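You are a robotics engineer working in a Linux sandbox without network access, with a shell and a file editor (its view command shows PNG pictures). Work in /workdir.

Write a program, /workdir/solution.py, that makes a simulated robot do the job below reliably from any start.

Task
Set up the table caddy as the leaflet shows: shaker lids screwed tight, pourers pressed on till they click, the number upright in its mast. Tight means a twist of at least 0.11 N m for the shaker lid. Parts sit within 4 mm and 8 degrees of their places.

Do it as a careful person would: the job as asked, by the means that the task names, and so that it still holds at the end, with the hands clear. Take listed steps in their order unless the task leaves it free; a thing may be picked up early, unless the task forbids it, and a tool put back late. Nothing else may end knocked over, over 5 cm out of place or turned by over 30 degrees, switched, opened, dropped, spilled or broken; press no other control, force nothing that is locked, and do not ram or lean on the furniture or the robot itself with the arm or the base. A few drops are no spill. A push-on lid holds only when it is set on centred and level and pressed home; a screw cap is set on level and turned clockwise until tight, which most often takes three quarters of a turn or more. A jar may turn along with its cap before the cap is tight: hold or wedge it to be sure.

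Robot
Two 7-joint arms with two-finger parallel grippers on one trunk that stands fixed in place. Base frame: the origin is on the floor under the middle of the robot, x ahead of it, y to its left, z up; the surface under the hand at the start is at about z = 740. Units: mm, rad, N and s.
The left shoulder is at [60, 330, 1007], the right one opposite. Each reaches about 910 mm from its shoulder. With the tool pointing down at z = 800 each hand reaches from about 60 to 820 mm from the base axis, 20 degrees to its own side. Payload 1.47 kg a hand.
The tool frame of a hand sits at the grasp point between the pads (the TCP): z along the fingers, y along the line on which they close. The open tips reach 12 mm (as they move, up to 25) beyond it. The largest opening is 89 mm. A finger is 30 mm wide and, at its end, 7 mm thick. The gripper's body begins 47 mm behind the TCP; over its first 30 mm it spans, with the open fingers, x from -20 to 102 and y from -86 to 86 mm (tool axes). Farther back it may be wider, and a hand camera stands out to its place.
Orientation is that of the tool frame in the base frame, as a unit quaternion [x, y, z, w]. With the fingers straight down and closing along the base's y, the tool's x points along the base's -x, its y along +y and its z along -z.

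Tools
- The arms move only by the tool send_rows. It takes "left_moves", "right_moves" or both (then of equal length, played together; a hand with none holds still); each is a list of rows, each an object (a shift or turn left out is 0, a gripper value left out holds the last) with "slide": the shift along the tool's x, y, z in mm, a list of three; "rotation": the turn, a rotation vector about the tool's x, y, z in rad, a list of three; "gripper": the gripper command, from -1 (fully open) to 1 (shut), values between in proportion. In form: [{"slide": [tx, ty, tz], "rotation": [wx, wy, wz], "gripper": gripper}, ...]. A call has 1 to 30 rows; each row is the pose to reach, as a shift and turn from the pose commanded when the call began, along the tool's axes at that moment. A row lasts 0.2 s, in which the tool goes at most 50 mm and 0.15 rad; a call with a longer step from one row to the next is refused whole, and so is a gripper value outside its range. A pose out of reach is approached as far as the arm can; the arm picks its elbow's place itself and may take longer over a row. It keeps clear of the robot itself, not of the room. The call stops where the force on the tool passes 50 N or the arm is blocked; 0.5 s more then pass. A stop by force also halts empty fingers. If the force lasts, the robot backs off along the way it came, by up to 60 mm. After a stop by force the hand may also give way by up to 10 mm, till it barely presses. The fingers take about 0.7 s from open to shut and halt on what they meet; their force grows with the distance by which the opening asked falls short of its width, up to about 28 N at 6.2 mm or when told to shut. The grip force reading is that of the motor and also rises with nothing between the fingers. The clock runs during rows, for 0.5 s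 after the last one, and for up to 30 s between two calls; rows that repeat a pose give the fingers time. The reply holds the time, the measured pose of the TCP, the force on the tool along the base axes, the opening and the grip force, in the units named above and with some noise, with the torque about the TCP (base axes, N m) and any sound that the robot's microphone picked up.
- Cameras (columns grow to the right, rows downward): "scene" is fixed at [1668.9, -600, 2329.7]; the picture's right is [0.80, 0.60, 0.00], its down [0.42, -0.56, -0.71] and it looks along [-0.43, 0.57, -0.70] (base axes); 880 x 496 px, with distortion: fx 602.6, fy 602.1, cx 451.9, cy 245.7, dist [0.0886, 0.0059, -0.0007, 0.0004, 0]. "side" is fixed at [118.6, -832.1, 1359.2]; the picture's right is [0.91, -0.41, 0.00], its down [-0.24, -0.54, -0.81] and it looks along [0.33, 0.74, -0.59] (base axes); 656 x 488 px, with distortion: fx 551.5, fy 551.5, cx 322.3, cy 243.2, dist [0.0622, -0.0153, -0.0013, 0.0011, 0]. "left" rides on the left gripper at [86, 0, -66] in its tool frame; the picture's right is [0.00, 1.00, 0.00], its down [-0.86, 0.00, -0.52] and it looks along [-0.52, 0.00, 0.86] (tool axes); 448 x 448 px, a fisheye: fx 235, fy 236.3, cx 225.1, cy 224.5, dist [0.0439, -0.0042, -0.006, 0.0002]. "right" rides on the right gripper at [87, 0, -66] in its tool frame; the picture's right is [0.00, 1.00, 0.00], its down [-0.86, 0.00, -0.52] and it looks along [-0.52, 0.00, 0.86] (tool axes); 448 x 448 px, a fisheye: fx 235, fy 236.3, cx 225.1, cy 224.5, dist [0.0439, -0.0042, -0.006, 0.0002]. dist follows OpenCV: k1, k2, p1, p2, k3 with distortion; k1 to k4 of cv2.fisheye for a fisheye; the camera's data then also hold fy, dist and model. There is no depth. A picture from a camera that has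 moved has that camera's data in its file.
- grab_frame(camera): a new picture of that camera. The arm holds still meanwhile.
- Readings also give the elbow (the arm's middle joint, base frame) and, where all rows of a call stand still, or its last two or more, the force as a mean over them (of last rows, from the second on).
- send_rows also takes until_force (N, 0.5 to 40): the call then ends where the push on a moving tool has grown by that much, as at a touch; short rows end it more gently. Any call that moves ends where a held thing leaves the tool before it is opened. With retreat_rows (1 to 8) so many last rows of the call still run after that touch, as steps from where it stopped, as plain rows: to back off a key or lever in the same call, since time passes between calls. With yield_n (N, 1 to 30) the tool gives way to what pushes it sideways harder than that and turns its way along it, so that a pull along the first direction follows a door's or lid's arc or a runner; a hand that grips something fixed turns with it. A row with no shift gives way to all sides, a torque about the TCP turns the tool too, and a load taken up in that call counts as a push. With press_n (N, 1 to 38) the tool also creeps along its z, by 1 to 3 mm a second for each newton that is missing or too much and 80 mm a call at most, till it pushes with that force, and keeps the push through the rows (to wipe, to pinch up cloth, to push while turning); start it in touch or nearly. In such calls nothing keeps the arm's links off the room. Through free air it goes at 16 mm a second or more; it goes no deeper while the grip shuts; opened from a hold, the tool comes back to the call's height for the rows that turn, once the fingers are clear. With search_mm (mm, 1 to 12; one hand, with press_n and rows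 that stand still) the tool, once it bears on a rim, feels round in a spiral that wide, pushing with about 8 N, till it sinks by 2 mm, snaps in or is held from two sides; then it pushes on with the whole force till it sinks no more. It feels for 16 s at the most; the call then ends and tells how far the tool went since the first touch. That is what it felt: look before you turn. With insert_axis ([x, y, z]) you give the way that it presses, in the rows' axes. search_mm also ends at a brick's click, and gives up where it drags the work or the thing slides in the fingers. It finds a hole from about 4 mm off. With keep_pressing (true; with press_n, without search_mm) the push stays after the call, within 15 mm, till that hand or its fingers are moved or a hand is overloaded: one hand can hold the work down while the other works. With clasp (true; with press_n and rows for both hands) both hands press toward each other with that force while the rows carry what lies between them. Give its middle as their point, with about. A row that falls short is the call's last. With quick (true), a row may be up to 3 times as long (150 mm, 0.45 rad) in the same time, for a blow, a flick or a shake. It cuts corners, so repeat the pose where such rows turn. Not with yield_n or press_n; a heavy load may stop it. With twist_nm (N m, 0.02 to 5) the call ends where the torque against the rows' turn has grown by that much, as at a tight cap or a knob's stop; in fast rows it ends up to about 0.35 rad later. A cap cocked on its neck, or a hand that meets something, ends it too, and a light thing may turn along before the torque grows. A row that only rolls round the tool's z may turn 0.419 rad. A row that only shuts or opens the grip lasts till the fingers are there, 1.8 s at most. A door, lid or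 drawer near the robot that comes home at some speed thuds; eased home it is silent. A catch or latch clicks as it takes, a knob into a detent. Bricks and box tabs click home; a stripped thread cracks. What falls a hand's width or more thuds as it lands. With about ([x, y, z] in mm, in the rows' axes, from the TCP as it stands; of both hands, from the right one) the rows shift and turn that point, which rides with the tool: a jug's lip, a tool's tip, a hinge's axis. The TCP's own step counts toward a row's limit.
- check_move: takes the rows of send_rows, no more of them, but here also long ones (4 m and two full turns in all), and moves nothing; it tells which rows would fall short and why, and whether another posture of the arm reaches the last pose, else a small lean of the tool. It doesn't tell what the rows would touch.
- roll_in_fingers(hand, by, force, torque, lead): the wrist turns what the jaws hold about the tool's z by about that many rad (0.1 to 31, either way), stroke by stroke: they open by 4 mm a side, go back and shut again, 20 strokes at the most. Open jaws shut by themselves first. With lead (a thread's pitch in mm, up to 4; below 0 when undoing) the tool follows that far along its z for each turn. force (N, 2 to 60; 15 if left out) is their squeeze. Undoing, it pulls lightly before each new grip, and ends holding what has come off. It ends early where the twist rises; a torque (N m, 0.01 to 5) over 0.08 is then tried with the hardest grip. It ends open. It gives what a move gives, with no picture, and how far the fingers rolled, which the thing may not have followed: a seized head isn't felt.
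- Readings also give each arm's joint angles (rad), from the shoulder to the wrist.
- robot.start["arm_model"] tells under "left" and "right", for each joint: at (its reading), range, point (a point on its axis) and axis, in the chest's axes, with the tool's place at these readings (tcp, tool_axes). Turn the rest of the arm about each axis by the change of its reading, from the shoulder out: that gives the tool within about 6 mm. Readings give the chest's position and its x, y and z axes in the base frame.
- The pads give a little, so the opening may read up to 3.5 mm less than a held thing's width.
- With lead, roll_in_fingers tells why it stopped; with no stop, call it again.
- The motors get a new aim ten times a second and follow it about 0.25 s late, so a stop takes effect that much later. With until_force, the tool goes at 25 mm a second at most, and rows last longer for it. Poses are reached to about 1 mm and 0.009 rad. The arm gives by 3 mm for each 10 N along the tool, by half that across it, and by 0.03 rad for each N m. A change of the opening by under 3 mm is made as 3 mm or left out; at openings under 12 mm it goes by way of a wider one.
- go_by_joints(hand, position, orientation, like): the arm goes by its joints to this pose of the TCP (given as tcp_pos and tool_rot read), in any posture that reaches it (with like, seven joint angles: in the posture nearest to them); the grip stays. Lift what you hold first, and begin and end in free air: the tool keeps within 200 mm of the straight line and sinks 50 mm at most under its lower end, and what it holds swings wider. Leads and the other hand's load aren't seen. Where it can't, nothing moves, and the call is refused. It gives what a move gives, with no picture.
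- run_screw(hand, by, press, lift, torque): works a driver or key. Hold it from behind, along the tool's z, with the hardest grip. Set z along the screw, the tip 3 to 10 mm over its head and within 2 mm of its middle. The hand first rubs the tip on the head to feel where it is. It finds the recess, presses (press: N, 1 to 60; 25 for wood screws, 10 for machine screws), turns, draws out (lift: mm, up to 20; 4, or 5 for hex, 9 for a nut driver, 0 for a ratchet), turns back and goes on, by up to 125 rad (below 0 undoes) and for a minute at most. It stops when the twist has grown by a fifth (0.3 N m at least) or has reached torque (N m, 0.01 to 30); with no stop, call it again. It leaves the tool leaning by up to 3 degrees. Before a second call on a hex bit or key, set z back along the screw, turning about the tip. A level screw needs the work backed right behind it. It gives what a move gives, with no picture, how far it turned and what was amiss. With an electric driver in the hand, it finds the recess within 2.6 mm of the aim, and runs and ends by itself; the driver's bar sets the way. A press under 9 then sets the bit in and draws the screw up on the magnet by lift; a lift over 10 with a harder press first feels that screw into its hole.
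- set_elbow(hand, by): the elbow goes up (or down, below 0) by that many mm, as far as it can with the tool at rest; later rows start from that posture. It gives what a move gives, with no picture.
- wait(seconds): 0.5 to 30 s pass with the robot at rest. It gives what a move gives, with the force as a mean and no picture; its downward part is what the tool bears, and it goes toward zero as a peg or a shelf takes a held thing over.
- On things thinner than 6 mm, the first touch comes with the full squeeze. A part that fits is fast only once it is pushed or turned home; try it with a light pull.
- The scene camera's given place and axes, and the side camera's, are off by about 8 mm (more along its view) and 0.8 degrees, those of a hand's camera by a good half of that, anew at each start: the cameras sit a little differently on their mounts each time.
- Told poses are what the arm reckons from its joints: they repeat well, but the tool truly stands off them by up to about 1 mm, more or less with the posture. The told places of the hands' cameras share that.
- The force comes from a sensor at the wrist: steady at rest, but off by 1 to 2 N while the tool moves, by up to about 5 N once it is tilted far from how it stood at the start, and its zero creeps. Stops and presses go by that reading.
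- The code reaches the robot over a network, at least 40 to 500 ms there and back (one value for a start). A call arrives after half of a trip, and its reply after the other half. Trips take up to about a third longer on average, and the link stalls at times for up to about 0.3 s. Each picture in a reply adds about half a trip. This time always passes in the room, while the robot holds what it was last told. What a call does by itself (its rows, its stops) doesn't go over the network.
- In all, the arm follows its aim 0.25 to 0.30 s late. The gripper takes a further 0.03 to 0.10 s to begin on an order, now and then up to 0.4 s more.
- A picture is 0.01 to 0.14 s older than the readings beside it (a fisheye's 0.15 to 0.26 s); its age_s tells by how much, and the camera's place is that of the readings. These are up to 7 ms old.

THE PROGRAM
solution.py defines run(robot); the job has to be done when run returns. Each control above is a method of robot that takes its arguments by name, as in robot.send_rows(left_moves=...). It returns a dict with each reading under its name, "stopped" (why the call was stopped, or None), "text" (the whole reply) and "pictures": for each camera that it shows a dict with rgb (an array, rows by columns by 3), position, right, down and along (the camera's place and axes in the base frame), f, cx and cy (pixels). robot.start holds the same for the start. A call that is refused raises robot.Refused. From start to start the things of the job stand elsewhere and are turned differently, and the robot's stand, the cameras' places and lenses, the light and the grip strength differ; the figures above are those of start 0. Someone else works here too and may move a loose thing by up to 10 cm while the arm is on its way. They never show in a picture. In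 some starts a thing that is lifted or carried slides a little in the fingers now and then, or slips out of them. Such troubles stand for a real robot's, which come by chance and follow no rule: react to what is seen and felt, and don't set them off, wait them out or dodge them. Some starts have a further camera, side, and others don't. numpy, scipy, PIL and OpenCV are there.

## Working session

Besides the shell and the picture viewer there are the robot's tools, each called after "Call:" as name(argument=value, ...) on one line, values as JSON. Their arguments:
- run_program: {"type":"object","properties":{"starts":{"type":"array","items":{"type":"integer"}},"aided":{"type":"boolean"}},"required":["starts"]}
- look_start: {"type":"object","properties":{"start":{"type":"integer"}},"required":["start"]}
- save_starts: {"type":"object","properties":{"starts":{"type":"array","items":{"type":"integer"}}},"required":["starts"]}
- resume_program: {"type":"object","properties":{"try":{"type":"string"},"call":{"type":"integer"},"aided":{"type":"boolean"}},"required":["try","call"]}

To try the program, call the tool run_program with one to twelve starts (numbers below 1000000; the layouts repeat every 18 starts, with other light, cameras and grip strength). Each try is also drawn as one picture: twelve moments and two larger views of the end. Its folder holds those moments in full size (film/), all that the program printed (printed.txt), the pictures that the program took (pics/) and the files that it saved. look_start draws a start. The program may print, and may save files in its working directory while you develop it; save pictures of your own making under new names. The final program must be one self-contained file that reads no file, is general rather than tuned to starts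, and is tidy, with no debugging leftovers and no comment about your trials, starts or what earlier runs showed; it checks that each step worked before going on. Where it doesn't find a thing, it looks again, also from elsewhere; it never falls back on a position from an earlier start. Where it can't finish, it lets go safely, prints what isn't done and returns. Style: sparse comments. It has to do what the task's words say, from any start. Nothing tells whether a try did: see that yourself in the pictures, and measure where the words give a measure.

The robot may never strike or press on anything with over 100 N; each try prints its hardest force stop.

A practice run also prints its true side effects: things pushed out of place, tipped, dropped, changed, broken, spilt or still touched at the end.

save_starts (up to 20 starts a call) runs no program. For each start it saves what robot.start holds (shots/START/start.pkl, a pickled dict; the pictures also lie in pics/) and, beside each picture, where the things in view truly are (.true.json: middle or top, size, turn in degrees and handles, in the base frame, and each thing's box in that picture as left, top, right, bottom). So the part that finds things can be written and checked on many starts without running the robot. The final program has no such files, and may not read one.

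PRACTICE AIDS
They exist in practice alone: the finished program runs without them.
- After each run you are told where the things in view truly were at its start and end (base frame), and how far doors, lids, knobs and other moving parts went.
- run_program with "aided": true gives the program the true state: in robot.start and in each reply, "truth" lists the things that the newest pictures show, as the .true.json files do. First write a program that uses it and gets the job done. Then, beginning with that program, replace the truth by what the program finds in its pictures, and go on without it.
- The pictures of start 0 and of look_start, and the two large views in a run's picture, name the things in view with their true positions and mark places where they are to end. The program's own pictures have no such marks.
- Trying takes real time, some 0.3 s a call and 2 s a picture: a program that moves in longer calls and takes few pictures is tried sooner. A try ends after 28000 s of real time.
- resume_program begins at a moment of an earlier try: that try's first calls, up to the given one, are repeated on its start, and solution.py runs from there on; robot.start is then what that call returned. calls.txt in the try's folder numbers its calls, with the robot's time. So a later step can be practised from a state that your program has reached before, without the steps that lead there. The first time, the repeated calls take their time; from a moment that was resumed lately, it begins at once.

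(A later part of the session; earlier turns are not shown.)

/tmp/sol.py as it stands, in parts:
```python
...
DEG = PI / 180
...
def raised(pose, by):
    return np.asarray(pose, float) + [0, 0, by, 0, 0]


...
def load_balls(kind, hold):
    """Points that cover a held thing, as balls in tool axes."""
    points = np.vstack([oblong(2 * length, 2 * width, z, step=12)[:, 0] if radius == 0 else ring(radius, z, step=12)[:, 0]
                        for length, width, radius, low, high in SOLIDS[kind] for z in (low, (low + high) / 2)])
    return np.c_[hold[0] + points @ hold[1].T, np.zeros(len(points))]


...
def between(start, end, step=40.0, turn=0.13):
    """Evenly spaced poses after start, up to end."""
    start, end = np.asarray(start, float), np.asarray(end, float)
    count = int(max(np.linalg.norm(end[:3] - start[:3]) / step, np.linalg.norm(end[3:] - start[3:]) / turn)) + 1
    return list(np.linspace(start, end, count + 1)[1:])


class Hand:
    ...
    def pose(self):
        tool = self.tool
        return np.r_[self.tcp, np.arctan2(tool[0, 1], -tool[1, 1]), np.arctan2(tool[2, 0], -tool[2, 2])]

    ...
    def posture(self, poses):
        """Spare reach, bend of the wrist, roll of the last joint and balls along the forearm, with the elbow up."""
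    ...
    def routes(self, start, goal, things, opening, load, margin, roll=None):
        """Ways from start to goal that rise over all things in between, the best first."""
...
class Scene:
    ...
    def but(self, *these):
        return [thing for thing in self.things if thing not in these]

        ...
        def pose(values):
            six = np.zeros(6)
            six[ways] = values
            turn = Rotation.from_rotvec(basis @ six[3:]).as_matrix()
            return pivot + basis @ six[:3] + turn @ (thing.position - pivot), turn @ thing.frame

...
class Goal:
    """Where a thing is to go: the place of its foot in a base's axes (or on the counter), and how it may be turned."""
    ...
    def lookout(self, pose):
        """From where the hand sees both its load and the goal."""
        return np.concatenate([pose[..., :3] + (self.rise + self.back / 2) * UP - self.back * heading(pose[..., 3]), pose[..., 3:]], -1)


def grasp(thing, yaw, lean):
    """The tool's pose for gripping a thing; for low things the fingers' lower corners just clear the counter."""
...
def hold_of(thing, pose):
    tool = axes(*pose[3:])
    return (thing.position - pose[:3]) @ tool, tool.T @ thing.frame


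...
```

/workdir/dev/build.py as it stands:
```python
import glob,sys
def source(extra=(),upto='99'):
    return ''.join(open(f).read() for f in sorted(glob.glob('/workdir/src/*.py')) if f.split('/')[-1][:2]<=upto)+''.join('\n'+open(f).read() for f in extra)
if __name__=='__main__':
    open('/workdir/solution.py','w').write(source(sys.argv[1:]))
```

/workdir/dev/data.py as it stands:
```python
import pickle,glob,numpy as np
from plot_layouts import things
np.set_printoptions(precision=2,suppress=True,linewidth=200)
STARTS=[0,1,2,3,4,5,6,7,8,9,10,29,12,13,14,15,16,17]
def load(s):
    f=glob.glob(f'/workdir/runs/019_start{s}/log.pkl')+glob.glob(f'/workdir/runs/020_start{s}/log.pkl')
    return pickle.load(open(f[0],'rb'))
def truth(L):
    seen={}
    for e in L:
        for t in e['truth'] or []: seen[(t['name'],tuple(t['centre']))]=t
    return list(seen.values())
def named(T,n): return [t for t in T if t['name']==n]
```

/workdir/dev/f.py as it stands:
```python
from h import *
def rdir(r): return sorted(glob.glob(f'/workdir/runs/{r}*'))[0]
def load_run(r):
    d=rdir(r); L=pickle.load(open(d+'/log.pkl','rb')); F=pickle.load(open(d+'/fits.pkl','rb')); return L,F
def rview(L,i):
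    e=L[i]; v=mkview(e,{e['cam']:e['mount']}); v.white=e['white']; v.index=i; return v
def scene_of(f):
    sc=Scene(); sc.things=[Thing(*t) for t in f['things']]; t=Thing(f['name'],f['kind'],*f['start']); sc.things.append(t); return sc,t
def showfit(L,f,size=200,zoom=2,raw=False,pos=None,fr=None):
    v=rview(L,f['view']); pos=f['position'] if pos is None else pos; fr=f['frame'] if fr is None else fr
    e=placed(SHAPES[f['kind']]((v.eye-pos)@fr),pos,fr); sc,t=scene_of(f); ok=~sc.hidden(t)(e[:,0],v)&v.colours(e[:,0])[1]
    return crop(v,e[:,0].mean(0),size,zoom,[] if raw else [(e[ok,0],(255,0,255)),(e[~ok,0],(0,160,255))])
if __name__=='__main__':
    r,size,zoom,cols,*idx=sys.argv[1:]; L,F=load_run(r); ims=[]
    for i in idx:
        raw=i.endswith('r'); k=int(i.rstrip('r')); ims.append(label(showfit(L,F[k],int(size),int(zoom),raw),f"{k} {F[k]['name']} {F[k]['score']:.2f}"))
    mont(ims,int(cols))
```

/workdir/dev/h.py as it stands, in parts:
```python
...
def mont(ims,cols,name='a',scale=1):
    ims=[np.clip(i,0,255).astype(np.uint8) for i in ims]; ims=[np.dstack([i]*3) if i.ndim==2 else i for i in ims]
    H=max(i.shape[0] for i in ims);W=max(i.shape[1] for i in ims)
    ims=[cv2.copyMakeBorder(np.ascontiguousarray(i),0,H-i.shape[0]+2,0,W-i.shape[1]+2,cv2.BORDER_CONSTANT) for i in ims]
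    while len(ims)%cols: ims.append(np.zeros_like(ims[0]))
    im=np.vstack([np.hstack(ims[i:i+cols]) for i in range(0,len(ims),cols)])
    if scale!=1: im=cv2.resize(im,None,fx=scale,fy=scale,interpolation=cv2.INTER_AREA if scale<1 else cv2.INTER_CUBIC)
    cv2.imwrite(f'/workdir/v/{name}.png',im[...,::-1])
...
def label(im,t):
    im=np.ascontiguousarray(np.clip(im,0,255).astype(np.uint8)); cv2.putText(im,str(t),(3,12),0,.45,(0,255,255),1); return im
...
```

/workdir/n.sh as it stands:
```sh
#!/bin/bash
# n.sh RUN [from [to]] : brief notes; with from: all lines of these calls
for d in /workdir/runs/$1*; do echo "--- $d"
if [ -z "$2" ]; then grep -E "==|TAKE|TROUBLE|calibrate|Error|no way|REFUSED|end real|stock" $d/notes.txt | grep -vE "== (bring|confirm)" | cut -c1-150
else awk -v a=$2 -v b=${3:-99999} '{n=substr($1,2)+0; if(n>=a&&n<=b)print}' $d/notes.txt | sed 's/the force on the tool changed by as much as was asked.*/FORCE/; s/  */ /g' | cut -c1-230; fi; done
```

```bash
cd /workdir && for s in 0 1 2; do grep -E "twist_nm|== screw|fit .* lid .*5, 5, 4" runs/023_start$s/notes.txt | sed -E "s/.*press_n': ([0-9.]+).*\} \[ *[-0-9.]+ +[-0-9.]+ +([0-9.]+)\] ([-0-9.]+) .* F (\[.*\]) Tz ([-0-9.]+) w.*j67 \[.*\] (the torque)?.*/\3:\5\6/" | tr '\n' ' ' | sed 's/== screw/\n/g' | cut -c1-400; echo; done; ./n.sh 023_start0 361; ./n.sh 023_start1 367
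```

```text
[128 234s] 
_lid cheese -49.6:0.03 [154 286s]    > r 14 {'press_n': 8.0, 'twist_nm': 0.17} [419.8 -79.8 837. ] -49.6 -7.8 F [-2.1, 0.8, 6.8] Tz 0.03 w 46.7 j67 [0.967, 0.841]   -49.4:0.03 -49.5:0.02 -49.0:0.03 [174 337s]    > r 14 {'press_n': 8.0, 'twist_nm': 0.17} [420.7 -81.6 833. ] -49.2 -7.9 F [-3.9, 2.6, 9.1] Tz 0.02 w 46.7 j67 [1.042, 0.763]   -49.2:0.11 13.1:-0.02 [187 364s]   fit 32 lid v 28 (5, 5, 4,
_lid chili -39.2:0.01 [212 411s]    > r 13 {'press_n': 8.0, 'twist_nm': 0.17} [353.6 -73.  839. ] -39.4 -15.9 F [-3.2, 0.8, 8.5] Tz 0.02 w 46.5 j67 [1.103, 0.63]   -39.4:0.0 -39.5:0.03 -39.5:0.01 -39.1:0.02 -39.1:0.01 -39.4:0.07 21.2:-0.02 [250 500s]   fit 41 lid v 32 (5, 5, 4, 0, 0, 0) score 0.46 seen 1.00 d [1.5 0.7 1.7] err [ 1.2 -1.1  1.7] tilt 0.0/0 [250 500s] 
_lid herbs -39.9:0.03 -40.1:0.04 -40.2:0.04 -39.6:0.03 -40.2:0.05 -40.1:0.05 -40.2:0.05 -36.6:0.02 [312 637s]   fit 50 lid v 36 (5, 5, 4, 0, 0, 0) score 0.55 seen 1.00 d [ 1.2 -0.9  1.6] err [-0.   0.5  1.6] tilt 0.0/0 

[126 186s] 
_lid cheese 50.2:0.0 49.8:0.01 49.9:0.01 [166 259s]    > r 14 {'press_n': 8.0, 'twist_nm': 0.17} [594.6  32.9 829. ] 49.9 1.1 F [4.3, 1.0, 8.2] Tz 0.02 w 46.1 j67 [0.99, -0.267]   50.2:0.01 49.8:0.06 49.9:0.12 112.0:-0.03 [189 306s]   fit 32 lid v 28 (5, 5, 4, 0, 0, 0) score 0.52 seen 1.00 d [-0.4 -1.5  0.8] err [0.5 0.7 0.8] tilt 0.0/0 [189 306s] 
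_lid chili 59.8:-0.01 59.8:0.0 60.2:0.0 60.1:0.01 60.0:-0.01 60.1:0.0 60.3:0.0 59.9:0.01 60.4:0.07 60.1:0.1 69.8:-0.03 [263 441s]   fit 41 lid v 32 (5, 5, 4, 0, 0, 0) score 0.46 seen 0.98 d [-1.8 -1.6  0.3] err [0.5 0.9 0.3] tilt 0.0/0 [263 441s] 
_lid herbs 50.0:0.01 50.5:-0.01 50.5:0.02 50.2:0.02 50.0:0.03 50.3:0.0 56.4:-0.02 [316 540s]   fit 50 lid v 36 (5, 5, 4, 0, 0, 0) score 0.51 seen 1.00 d [-1.  -1.2  0.6] err [0.8 0.6 0.6] tilt 0.0/0 

[123 199s] 
_lid cheese -39.7:0.03 -39.3:0.03 -39.3:0.03 [158 269s]    > r 16 {'press_n': 8.0, 'twist_nm': 0.17} [518.3   4.  832. ] -39.5 0.3 F [-2.4, -2.9, 8.7] Tz 0.02 w 46.2 j67 [0.867, 1.367]   -39.8:0.03 -39.7:0.02 30.6:0.0 [176 306s]   fit 32 lid v 28 (5, 5, 4, 0, 0, 0) score 0.70 seen 0.97 d [-2.7  0.6 -0.1] err [ 1.  -0.5 -0.1] tilt 0.0/0 [176 306s] 
_lid chili -29.7:0.02 -29.8:0.01 -29.8:0.01 -29.4:0.04 -29.5:0.03 -29.6:0.02 -29.7:0.03 -29.5:0.11 34.7:-0.02 [240 432s]   fit 41 lid v 32 (5, 5, 4, 0, 0, 0) score 0.40 seen 1.00 d [0.6 0.6 0.5] err [ 1.2 -0.3  0.5] tilt 0.0/0 [240 432s] 
_lid herbs [263 470s]    > r 11 {'press_n': 8.0, 'twist_nm': 0.17} [651.   14.9 844. ] -29.9 15.9 F [-3.5, -2.3, 8.2] Tz 0.02 w 46.9 j67 [0.923, 1.162]   -29.7:0.02 -29.9:0.02 -30.1:0.03 -30.3:0.03 -30.2:0.04 -29.7:0.12 46.0:-0.05 [301 552s]   fit 50 lid v 36 (5, 5, 4, 0, 0, 0) score 0.43 seen 0.83 d [-3.7 -2.3 -3.7] err [-1.2 -1.9 -3.7] tilt 0.0/0 

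--- /workdir/runs/023_start0
[361 725s] TAKE pourer left cost 5.2 yaw 188 lean 48 set -150
[362 728s] > l 1 {'g': -0.13} [ 277.7 -135.1 892.5] -100.0 0.7 F [-0.4, -0.5, 0.6] Tz 0.01 w 49.9 j67 [0.916, -0.618] 
[364 730s] > l 3 [ 277.6 -134.7 909.9] -100.0 0.6 F [-0.3, -0.6, 0.7] Tz 0.01 w 49.9 j67 [0.965, -0.616] 
[365 733s] > l 13 [ 291.8 -265.1 825.3] -171.7 47.9 F [0.3, -0.1, 0.7] Tz -0.01 w 49.9 j67 [1.574, -2.096] 
[366 735s] > l 3 [ 291.9 -266.3 819.2] -171.9 47.9 F [0.0, -0.1, 0.5] Tz 0.0 w 49.9 j67 [1.566, -2.108] 
[367 735s] look 45
[367 735s] fit 67 pourer v 45 (12, 12, 0, 0, 0, 12) score 0.68 seen 1.00 d [1.5 0.9 0. ] err [1. 1.4 0. ] tilt 90.0/90
[368 737s] > l 3 [ 293.2 -264.5 806.5] -172.0 48.1 F [0.1, -0.2, 0.6] Tz -0.01 w 49.9 j67 [1.566, -2.115] 
[369 740s] > l 10 {'until_force': 8} [ 293.1 -264.9 769.9] -172.0 47.9 F [0.0, -0.2, 0.7] Tz -0.01 w 49.9 j67 [1.515, -2.15] 
[370 740s] look 46
[370 740s] fit 68 pourer v 46 (5, 5, 0, 0, 0, 12) score 0.70 seen 0.93 d [ 0.2 -0.2 0. ] err [1.1 1.2 0. ] tilt 90.0/90
[371 742s] > l 1 {'g': 1} [ 293.1 -264.9 770. ] -172.0 47.9 F [-0.1, -0.2, 0.7] Tz -0.01 w 29.9 j67 [1.515, -2.15] 
[372 744s] > l 5 [ 293.5 -265.2 798. ] -171.9 48.1 F [0.0, -0.2, 0.7] Tz -0.01 w 29.9 j67 [1.552, -2.119] 
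[372 744s] == bring left 
[374 746s] > l 3 [ 293.3 -265. 804.6] -171.9 48.1 F [0.1, -0.3, 0.6] Tz -0.03 w 29.9 j67 [1.559, -2.114] 
[375 749s] > l 14 [ 399.8 -158.7 909.6] -150.2 -42.1 F [-0.8, -0.7, 0.6] Tz 0.03 w 29.7 j67 [1.199, -1.148] 
[376 751s] > l 3 [ 399.5 -158.9 884.5] -149.8 -42.0 F [-0.8, -0.7, 0.8] Tz 0.03 w 29.7 j67 [1.159, -1.133] 
[377 751s] look 47
[377 751s] fit 69 pourer v 47 (5, 0, 10, 0, 6, 0) score 0.72 seen 0.45 d [-1.2 0. -0. ] err [2.3 1.7 1.5] tilt 2.6/1
[377 751s] fit 70 pourer v 47 (1.5, 2, 1.5, 0, 2, 0) score 0.76 seen 0.46 d [ 0.3 -1.2 0. ] err [1.4 2.5 1.6] tilt 2.4/1
[377 751s] fit 71 caddy v 47 (12, 12, 0, 0, 0, 4) score 0.71 seen 0.34 d [ 0.3 -0.2 0. ] err [0.8 1.8 0. ] tilt 0.0/0
[377 751s] fit 72 oil v 47 (5, 5, 0, 0, 0, 0) score 0.50 seen 1.00 d [ 1.1 -0.2 0. ] err [1.9 1.9 0.5] tilt 0.0/0
[377 751s] fit 73 oil v 47 (1.5, 1.5, 2, 0, 0, 0) score 0.67 seen 1.00 d [-1.7 -1.2 1.5] err [0.2 0.8 2. ] tilt 0.0/0
[378 753s] > l 3 [ 398.8 -163. 885.4] -150.2 -44.5 F [-0.7, -0.5, 0.6] Tz 0.03 w 29.7 j67 [1.185, -1.119] 
[379 755s] > l 6 [ 398.4 -162.1 886.4] -149.8 -44.5 F [-0.7, -0.5, 0.8] Tz 0.02 w 29.7 j67 [1.183, -1.107] 
[380 760s] > l 22 {'until_force': 4} [ 398.6 -162.6 857.4] -150.2 -44.2 F [-0.2, -0.2, 2.9] Tz 0.04 w 29.7 j67 [1.138, -1.084] 
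[381 762s] > l 4 {'until_force': 4} [ 398.8 -162.6 857.3] -150.0 -44.3 F [-0.5, -0.3, 2.3] Tz 0.03 w 29.7 j67 [1.141, -1.079] FORCE
[382 767s] > l 22 {'until_force': 38} [ 400.6 -164.3 856.7] -149.7 -44.8 F [-3.8, 4.4, 24.1] Tz 0.1 w 29.7 j67 [1.147, -1.07] 
[383 769s] > l 5 [ 399.3 -163. 862. ] -149.8 -44.5 F [-0.5, -0.2, 0.6] Tz 0.01 w 29.7 j67 [1.159, -1.087] 
[383 769s] TROUBLE Trouble the left hand was stopped: out of reach
[383 769s] Traceback (most recent call last):
[383 769s] end real 622
--- /workdir/runs/023_start1
[367 617s] TAKE pourer right cost 4.4 yaw -143 lean 0 set 280
[368 620s] > r 1 {'g': -0.13} [ 664.7 -105.4 891.8] 0.2 8.4 F [-0.3, 0.9, 0.4] Tz -0.05 w 50.5 j67 [0.941, 0.529] 
[370 621s] > r 4 [ 665. -105.5 924.5] 0.2 8.4 F [-0.3, 0.2, 0.6] Tz -0.03 w 49.9 j67 [1.016, 0.513] 
[371 626s] > r 20 [ 583.6 -191.3 880.6] -143.3 -0.1 F [0.0, 0.8, 0.9] Tz -0.04 w 50.5 j67 [0.934, 2.735] 
[372 627s] > r 5 [ 583. -191.3 815.5] -143.2 0.1 F [-0.3, 0.2, 0.6] Tz -0.03 w 49.9 j67 [0.782, 2.74] 
[373 627s] look 45
[373 627s] fit 67 pourer v 45 (12, 12, 0, 0, 0, 12) score 0.73 seen 1.00 d [-0.8 -0.4 0. ] err [ 0. -0.5 0. ] tilt 90.0/90
[374 628s] > r 3 [ 583. -191.8 804.9] -143.6 0.1 F [-0.3, 0.2, 0.6] Tz -0.02 w 50.5 j67 [0.756, 2.745] 
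[375 631s] > r 10 {'until_force': 8} [ 581.8 -191.7 765.7] -144.3 -0.3 F [0.0, 0.9, 0.8] Tz -0.03 w 50.5 j67 [0.658, 2.744] 
[376 631s] look 46
[376 631s] fit 68 pourer v 46 (5, 5, 0, 0, 0, 12) score 0.62 seen 1.00 d [-0.2 0.3 0. ] err [ 0. -0.5 0. ] tilt 90.0/90
[377 632s] > r 1 {'g': 1} [ 581.8 -191.7 765.9] -144.3 -0.1 F [-0.2, 0.8, 0.8] Tz -0.03 w 29.6 j67 [0.658, 2.744] 
[378 634s] > r 5 [ 582.1 -192.2 794. ] -144.3 -0.3 F [-0.3, 0.5, 0.5] Tz -0.02 w 29.6 j67 [0.723, 2.745] 
[378 634s] == put_down right 
[378 634s] == bring right 
[380 637s] > r 11 [ 566. -255.3 794.5] -80.0 0.2 F [0.0, 0.7, 0.6] Tz -0.02 w 29.6 j67 [0.681, 1.592] 
[381 638s] > r 3 [ 564.6 -255.7 780.9] -80.1 -0.2 F [-0.3, 0.3, 0.5] Tz -0.03 w 29.6 j67 [0.653, 1.585] 
[382 638s] look 47
[382 638s] fit 69 pourer v 47 (5, 0, 10, 0, 6, 0) score 0.71 seen 0.49 d [ 1.8 -0. 1.4] err [ 0. -1.8 0.9] tilt 91.6/90
[382 638s] fit 70 pourer v 47 (1.5, 2, 1.5, 0, 2, 0) score 0.76 seen 0.48 d [ 0. -0.3 -0. ] err [-0.3 -1.8 0.9] tilt 91.4/90
[383 639s] > r 3 [ 565. -253.2 779.7] -79.6 1.1 F [-0.5, 0.5, 0.6] Tz -0.02 w 29.6 j67 [0.646, 1.613] 
[384 642s] > r 12 {'until_force': 3} [ 565.5 -253.7 766.1] -80.0 1.1 F [-0.2, 0.6, 0.6] Tz -0.02 w 29.6 j67 [0.616, 1.623] FORCE
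[385 643s] > r 1 {'g': 0.01} [ 565.5 -253.7 766.1] -80.0 1.1 F [-0.2, 0.8, 0.6] Tz -0.02 w 43.5 j67 [0.616, 1.623] 
[386 644s] > r 6 [ 564.8 -253.1 815.9] -80.0 1.1 F [-0.2, 0.8, 0.7] Tz -0.02 w 43.5 j67 [0.735, 1.607] 
[387 644s] look 48
[387 644s] fit 71 pourer v 48 (12, 12, 0, 0, 0, 12) score 0.75 seen 1.00 d [1.9 2. 0. ] err [0.1 0.1 0. ] tilt 90.0/90
[387 644s] no way pourer right cost 1.7 yaw 101 lean 48 set 150
[387 644s] no way pourer right cost 1.9 yaw 101 lean 55 set 150
[387 644s] no way pourer right cost 2.2 yaw 101 lean 62 set 150
[387 644s] == stopovers pourer 
[388 644s] TAKE pourer right cost 1.6 yaw 6 lean -8 set 460
[389 647s] > r 1 {'g': -0.13} [ 564.8 -253.1 815.7] -80.0 1.1 F [0.0, 0.8, 0.6] Tz -0.02 w 49.6 j67 [0.735, 1.607] 
[391 648s] > r 3 [ 564.6 -252.5 840.3] -80.0 1.1 F [-0.3, 0.7, 0.7] Tz -0.03 w 49.6 j67 [0.794, 1.602] 
[392 652s] > r 13 [ 479.8 -440.1 842.4] 6.1 -7.8 F [-0.1, 0.3, 1.0] Tz -0.02 w 49.6 j67 [0.901, -0.288] 
[393 653s] > r 3 [ 478.9 -439.4 818. ] 6.1 -8.2 F [0.0, 0.7, 0.6] Tz -0.01 w 49.6 j67 [0.84, -0.279] 
[394 653s] look 49
[394 653s] fit 72 pourer v 49 (12, 12, 0, 0, 0, 12) score 0.80 seen 1.00 d [-0. 0.4 0. ] err [1.2 0.8 0. ] tilt 90.0/90
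[395 654s] > r 3 [ 479.4 -439.6 806. ] 7.6 -8.2 F [-0.1, 0.5, 1.0] Tz -0.01 w 49.6 j67 [0.806, -0.297] 
[396 657s] > r 10 {'until_force': 8} [ 480.5 -439.4 768. ] 8.0 -7.9 F [-0.1, 0.6, 0.7] Tz -0.01 w 49.6 j67 [0.702, -0.297] 
[397 657s] look 50
[397 657s] fit 73 pourer v 50 (5, 5, 0, 0, 0, 12) score 0.58 seen 1.00 d [-0.1 -0.1 0. ] err [ 1.2 -0.2 0. ] tilt 90.0/90
[398 658s] > r 1 {'g': 1} [ 480.6 -439.3 768.1] 8.0 -7.8 F [-0.1, 0.6, 0.7] Tz -0.01 w 29.9 j67 [0.702, -0.297] 
[399 659s] > r 5 [ 480.3 -439.7 796.1] 8.2 -7.7 F [-0.1, 0.7, 0.4] Tz 0.0 w 29.9 j67 [0.768, -0.3] 
[399 659s] == put_down right 
[399 659s] == bring right 
[401 663s] > r 14 [ 495.1 -358.9 795.9] 99.9 -7.8 F [-0.2, 0.2, 0.7] Tz -0.02 w 29.9 j67 [0.576, -1.492] 
[402 664s] > r 3 [ 494.6 -359.4 783.2] 99.9 -7.8 F [-0.3, 0.4, 0.6] Tz -0.01 w 29.9 j67 [0.543, -1.466] 
[403 664s] look 51
[403 664s] fit 74 pourer v 51 (5, 0, 10, 0, 6, 0) score 0.61 seen 0.48 d [ 1.2 -0. 0.8] err [-0.3 1.4 0.7] tilt 90.6/90
[403 664s] fit 75 pourer v 51 (1.5, 2, 1.5, 0, 2, 0) score 0.61 seen 0.49 d [-0.1 -0.1 -0. ] err [-0.1 1.3 0.6] tilt 90.8/90
[404 665s] > r 3 [ 495.8 -360.3 782.3] 99.8 -8.6 F [-0.3, 0.3, 0.6] Tz -0.01 w 29.9 j67 [0.545, -1.438] 
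[405 668s] > r 12 {'until_force': 3} [ 495.1 -360.5 768. ] 99.8 -8.6 F [-0.3, 0.4, 0.6] Tz -0.02 w 29.9 j67 [0.51, -1.408] FORCE
[406 669s] > r 1 {'g': 0.01} [ 495. -360.5 768. ] 99.8 -8.6 F [-0.2, 0.3, 0.5] Tz -0.03 w 43.5 j67 [0.51, -1.408] 
[407 671s] > r 6 [ 494.1 -360.6 818. ] 99.9 -8.5 F [-0.2, 0.3, 0.3] Tz -0.03 w 43.5 j67 [0.625, -1.522] 
[408 671s] look 52
[408 671s] fit 76 pourer v 52 (12, 12, 0, 0, 0, 12) score 0.80 seen 1.00 d [-1. -1.4 0. ] err [0.3 0.6 0. ] tilt 90.0/90
[409 671s] TAKE pourer right cost 1.9 yaw 100 lean 48 set 150
[410 672s] > r 1 {'g': -0.13} [ 494.1 -360.6 818. ] 99.9 -8.5 F [-0.1, 0.3, 0.3] Tz -0.04 w 49.6 j67 [0.625, -1.522] 
[412 673s] > r 3 [ 494.7 -360.7 830.1] 99.9 -8.5 F [-0.3, 0.4, 0.6] Tz -0.02 w 49.6 j67 [0.658, -1.545] 
[413 676s] > r 10 [ 495.3 -366.9 831.8] 99.9 48.1 F [0.2, 0.3, 0.5] Tz 0.01 w 49.6 j67 [1.276, -2.466] 
[414 677s] > r 3 [ 494.6 -366.1 818.3] 99.6 47.8 F [-0.3, 0.8, 0.5] Tz -0.05 w 49.6 j67 [1.239, -2.48] 
[415 677s] look 53
[415 677s] fit 77 pourer v 53 (12, 12, 0, 0, 0, 12) score 0.69 seen 1.00 d [-0.7 -0.6 0. ] err [-0.4 0. 0. ] tilt 90.0/90
[416 678s] > r 3 [ 494.6 -367.9 807.7] 99.6 47.8 F [-0.1, 0.4, 0.6] Tz -0.02 w 49.6 j67 [1.22, -2.492] 
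[417 681s] > r 10 {'until_force': 8} [ 493.8 -366.7 768.7] 99.5 48.2 F [-0.1, 0.4, 0.8] Tz -0.04 w 49.6 j67 [1.155, -2.527] 
[418 681s] look 54
[418 681s] fit 78 pourer v 54 (5, 5, 0, 0, 0, 12) score 0.72 seen 0.91 d [-0.1 0.3 0. ] err [-0.2 0.4 0. ] tilt 90.0/90
[419 682s] > r 1 {'g': 1} [ 493.8 -366.7 768.8] 99.5 48.2 F [-0.1, 0.6, 0.7] Tz -0.03 w 29.6 j67 [1.155, -2.527] 
[420 684s] > r 5 [ 493.9 -367.1 797.2] 99.6 48.5 F [0.0, 0.6, 0.6] Tz -0.02 w 29.6 j67 [1.206, -2.51] 
[420 684s] == bring right 
[422 685s] > r 3 [ 493.7 -367.1 802.2] 99.6 48.4 F [0.1, 0.7, 0.4] Tz 0.0 w 29.6 j67 [1.216, -2.505] 
[423 689s] > r 18 [657. 38.7 914.3] 149.9 -41.8 F [-0.2, 0.6, 0.7] Tz -0.08 w 29.6 j67 [1.082, -1.403] 
[424 690s] > r 3 [656.2 37.2 884.5] 150.0 -41.8 F [-0.1, 0.8, 0.4] Tz -0.1 w 29.6 j67 [1.035, -1.353] 
[425 690s] look 55
[425 690s] fit 79 pourer v 55 (5, 0, 10, 0, 6, 0) score 0.67 seen 0.46 d [ 0.1 -0. -0.4] err [ 1.5 -0.5 -0.8] tilt 4.4/1
[425 690s] fit 80 pourer v 55 (1.5, 2, 1.5, 0, 2, 0) score 0.81 seen 0.47 d [-1.6 0.8 0.2] err [ 2.9 -2.2 -0.6] tilt 5.6/1
[425 690s] fit 81 caddy v 55 (12, 12, 0, 0, 0, 4) score 0.72 seen 0.25 d [-0.2 0.8 0. ] err [0.4 0.7 0. ] tilt 0.0/0
[425 690s] fit 82 oil v 55 (5, 5, 0, 0, 0, 0) score 0.56 seen 0.96 d [-0.6 -0.4 0. ] err [1.3 0.5 0.5] tilt 0.0/0
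[425 690s] fit 83 oil v 55 (1.5, 1.5, 2, 0, 0, 0) score 0.62 seen 0.95 d [-1.3 0.6 1.1] err [0. 1.1 1.6] tilt 0.0/0
[426 692s] > r 3 [652.7 41.4 884.7] 149.8 -47.4 F [-0.2, 0.4, 0.6] Tz -0.06 w 29.6 j67 [1.059, -1.264] 
[427 694s] > r 6 [651.5 40.9 885.4] 150.3 -47.4 F [-0.2, 0.7, 0.5] Tz -0.09 w 29.6 j67 [1.047, -1.262] 
[428 698s] > r 22 {'until_force': 4} [652.3 40.6 856.7] 149.7 -47.6 F [0.1, -0.2, 3.6] Tz -0.12 w 29.6 j67 [1.021, -1.206] 
[429 700s] > r 4 {'until_force': 4} [652.3 41.1 856.6] 150.1 -47.5 F [0.0, 0.1, 1.4] Tz -0.1 w 29.6 j67 [1.023, -1.216] FORCE
[430 705s] > r 22 {'until_force': 38} [653.3 41. 856.6] 149.6 -47.8 F [-5.8, -4.5, 20.8] Tz -0.24 w 29.6 j67 [1.028, -1.211] 
[431 706s] > r 5 [652.4 41. 861.7] 150.1 -47.6 F [-0.1, 0.3, 0.9] Tz -0.07 w 29.6 j67 [1.028, -1.223] 
[431 706s] TROUBLE Trouble the right hand was stopped: out of reach
[431 706s] Traceback (most recent call last):
[431 706s] end real 591
```

```bash
cd /workdir && grep -h -o "[^.;]*out of reach[^|]*" runs/0{04,05,06,07,08,09,10,11,12,13,14,15,16,17}*/printed.txt | sort | uniq -c | sort -rn | head -3 | cut -c1-400; grep -h -o "the commanded pose is[^'\"]*" -r runs/*/printed.txt runs/*/calls.txt | sort | uniq -c | head -3 | cut -c1-200; cd dev && cat > e16.py <<'E'
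from f import *
np.set_printoptions(precision=2,suppress=True,linewidth=200)
ims=[]
for r,ks in(('023_start0',(27,32,70,73)),('023_start1',(80,83)),('023_start2',(50,))):
    L,F=load_run(r)
    for k in ks: ims.append(label(showfit(L,F[k],130,3),f"{r} {k}"))
    if r[-1]=='1':
        f=F[71]; sc,t=scene_of(f); t.position,t.frame=f['position'],f['frame']
        class R: start={'chest position':[0,0,1007]}
        h=Hand(R,'right'); goal=Goal((0,0,94),sc['oil'],rise=30)
        pick=grasp(t,101*DEG,48*DEG); hover=raised(pick,50); hold=hold_of(t,pick); end=goal.pose(hold,150*DEG)
        here=np.array([564.8,-253.1,815.9,-80*DEG,0]); print(h.posture(here)[:3],h.posture(hover)[:3],h.posture(end)[:3])
        print(len(h.routes(here,hover,sc.things,50,None,22,-1.607)),len(h.routes(hover,goal.lookout(end),sc.but(t),30,load_balls('pourer',hold),14)))
        p=np.array([here]+between(here,np.r_[hover[:3],101*DEG,48*DEG],28,.14)); print(np.array(h.posture(p)[:3]))
mont(ims,4,scale=.8)
E
python3 e16.py
```

```text
      1 065  {'left hand out of reach, approached as far as the arm can': 'row 12 (row 12: joint 2, 7 at its end (1 is at the shoulder); short by 7.0 mm and 0.052 rad)'}
      1 065  {'left hand out of reach, approached as far as the arm can': 'row 1 (row 1: joint 2, 7 at its end (1 is at the shoulder); short by 3.0 mm and 0.122 rad)'}
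      1 063  {'right hand out of reach, approached as far as the arm can': 'row 12 (row 12: joint 6, 7 at its end (1 is at the shoulder); short by 6.0 mm and 0.105 rad)'}
      4 the commanded pose is now the measured one
      3 the commanded pose is now the measured one 
      1 the commanded pose is now the measured one {
(np.float64(210.7961152026242), np.float64(0.733498358280383), np.float64(-1.5474386832336766)) (np.float64(167.37314344076316), np.float64(0.9829377292873839), np.float64(1.8686522230937703)) (np.float64(84.46707440336013), np.float64(0.7215774644548991), np.float64(1.8016552766821765))
0 1
[[210.8  211.98 215.34 220.75 228.02 236.86 246.93 257.82 269.04 280.08 290.39 299.43 306.7  311.77 314.29 313.95 310.5  303.69 293.36 279.47 262.19 241.83 218.87 193.85 167.37]
 [  0.73   0.73   0.71   0.67   0.63   0.57   0.51   0.43   0.35   0.27   0.19   0.12   0.06   0.01  -0.01  -0.01   0.02   0.08   0.17   0.27   0.4    0.53   0.68   0.83   0.98]
 [ -1.55  -1.43  -1.31  -1.19  -1.07  -0.95  -0.82  -0.7   -0.56  -0.42  -0.28  -0.12   0.05   0.23   0.42   0.61   0.8    0.98   1.15   1.3    1.44   1.57   1.68   1.78   1.87]]
```

View /workdir/v/a.png

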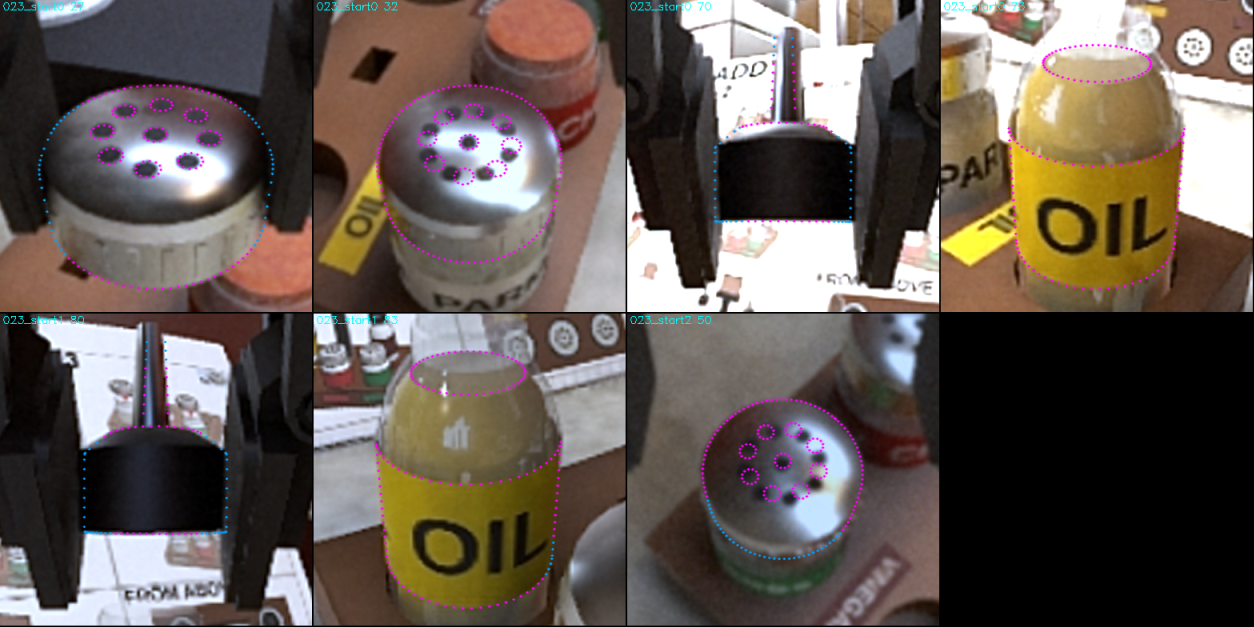

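```bash
cd /workdir/dev && cat > moved.py <<'E'
from h import *
import os
def jumps(d):
    L=pickle.load(open(d+'/log.pkl','rb')); last={}; out=[]
    for i,e in enumerate(L):
        for t in e.get('truth') or []:
            n=t['name']; c=np.array(t['centre'],float)
            if n in('shaker lid','pourer'):
                P=last.setdefault(n,[])
                if not any(np.linalg.norm(c-p)<6 for p in P):
                    if len(P)>=(3 if n=='shaker lid' else 2) and c[2]<757 and np.linalg.norm(c[:2]-e['state'][e['cam']+'_tcp_pos'][:2])>25: out.append((i,e['state'].get('clock'),n,'new',c.tolist()))
                    P.append(c)
            else:
                if n in last and np.linalg.norm(c-last[n][0])>6 and abs(c[2]-last[n][0][2])<2 and c[2]<817 and n in('table caddy','number holder') or (n in last and np.linalg.norm(c-last[n][0])>6 and c[2] in(777,793) and last[n][0][2]==c[2]): out.append((last[n][1],i,e['state'].get('clock'),n,(c-last[n][0]).tolist(),t.get('yaw')))
                last[n]=(c,i)
    return out
for d in sorted(sum((glob.glob(f'/workdir/runs/{r}*') for r in sys.argv[1:]),[])):
    if os.path.exists(d+'/log.pkl'):
        j=jumps(d)
        if j: print(d[14:],j)
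E
python3 moved.py 0
```

```text
004_start0 [(0, 1, 7.3, 'table caddy', [-17.0, -67.0, 0.0], 172.0), (35, 36, 111.5, 'herb shaker', [40.0, -13.0, 0.0], -66.0)]
011_start0 [(5, 78.6, 'pourer', 'new', [258.0, -471.0, 751.0])]
```

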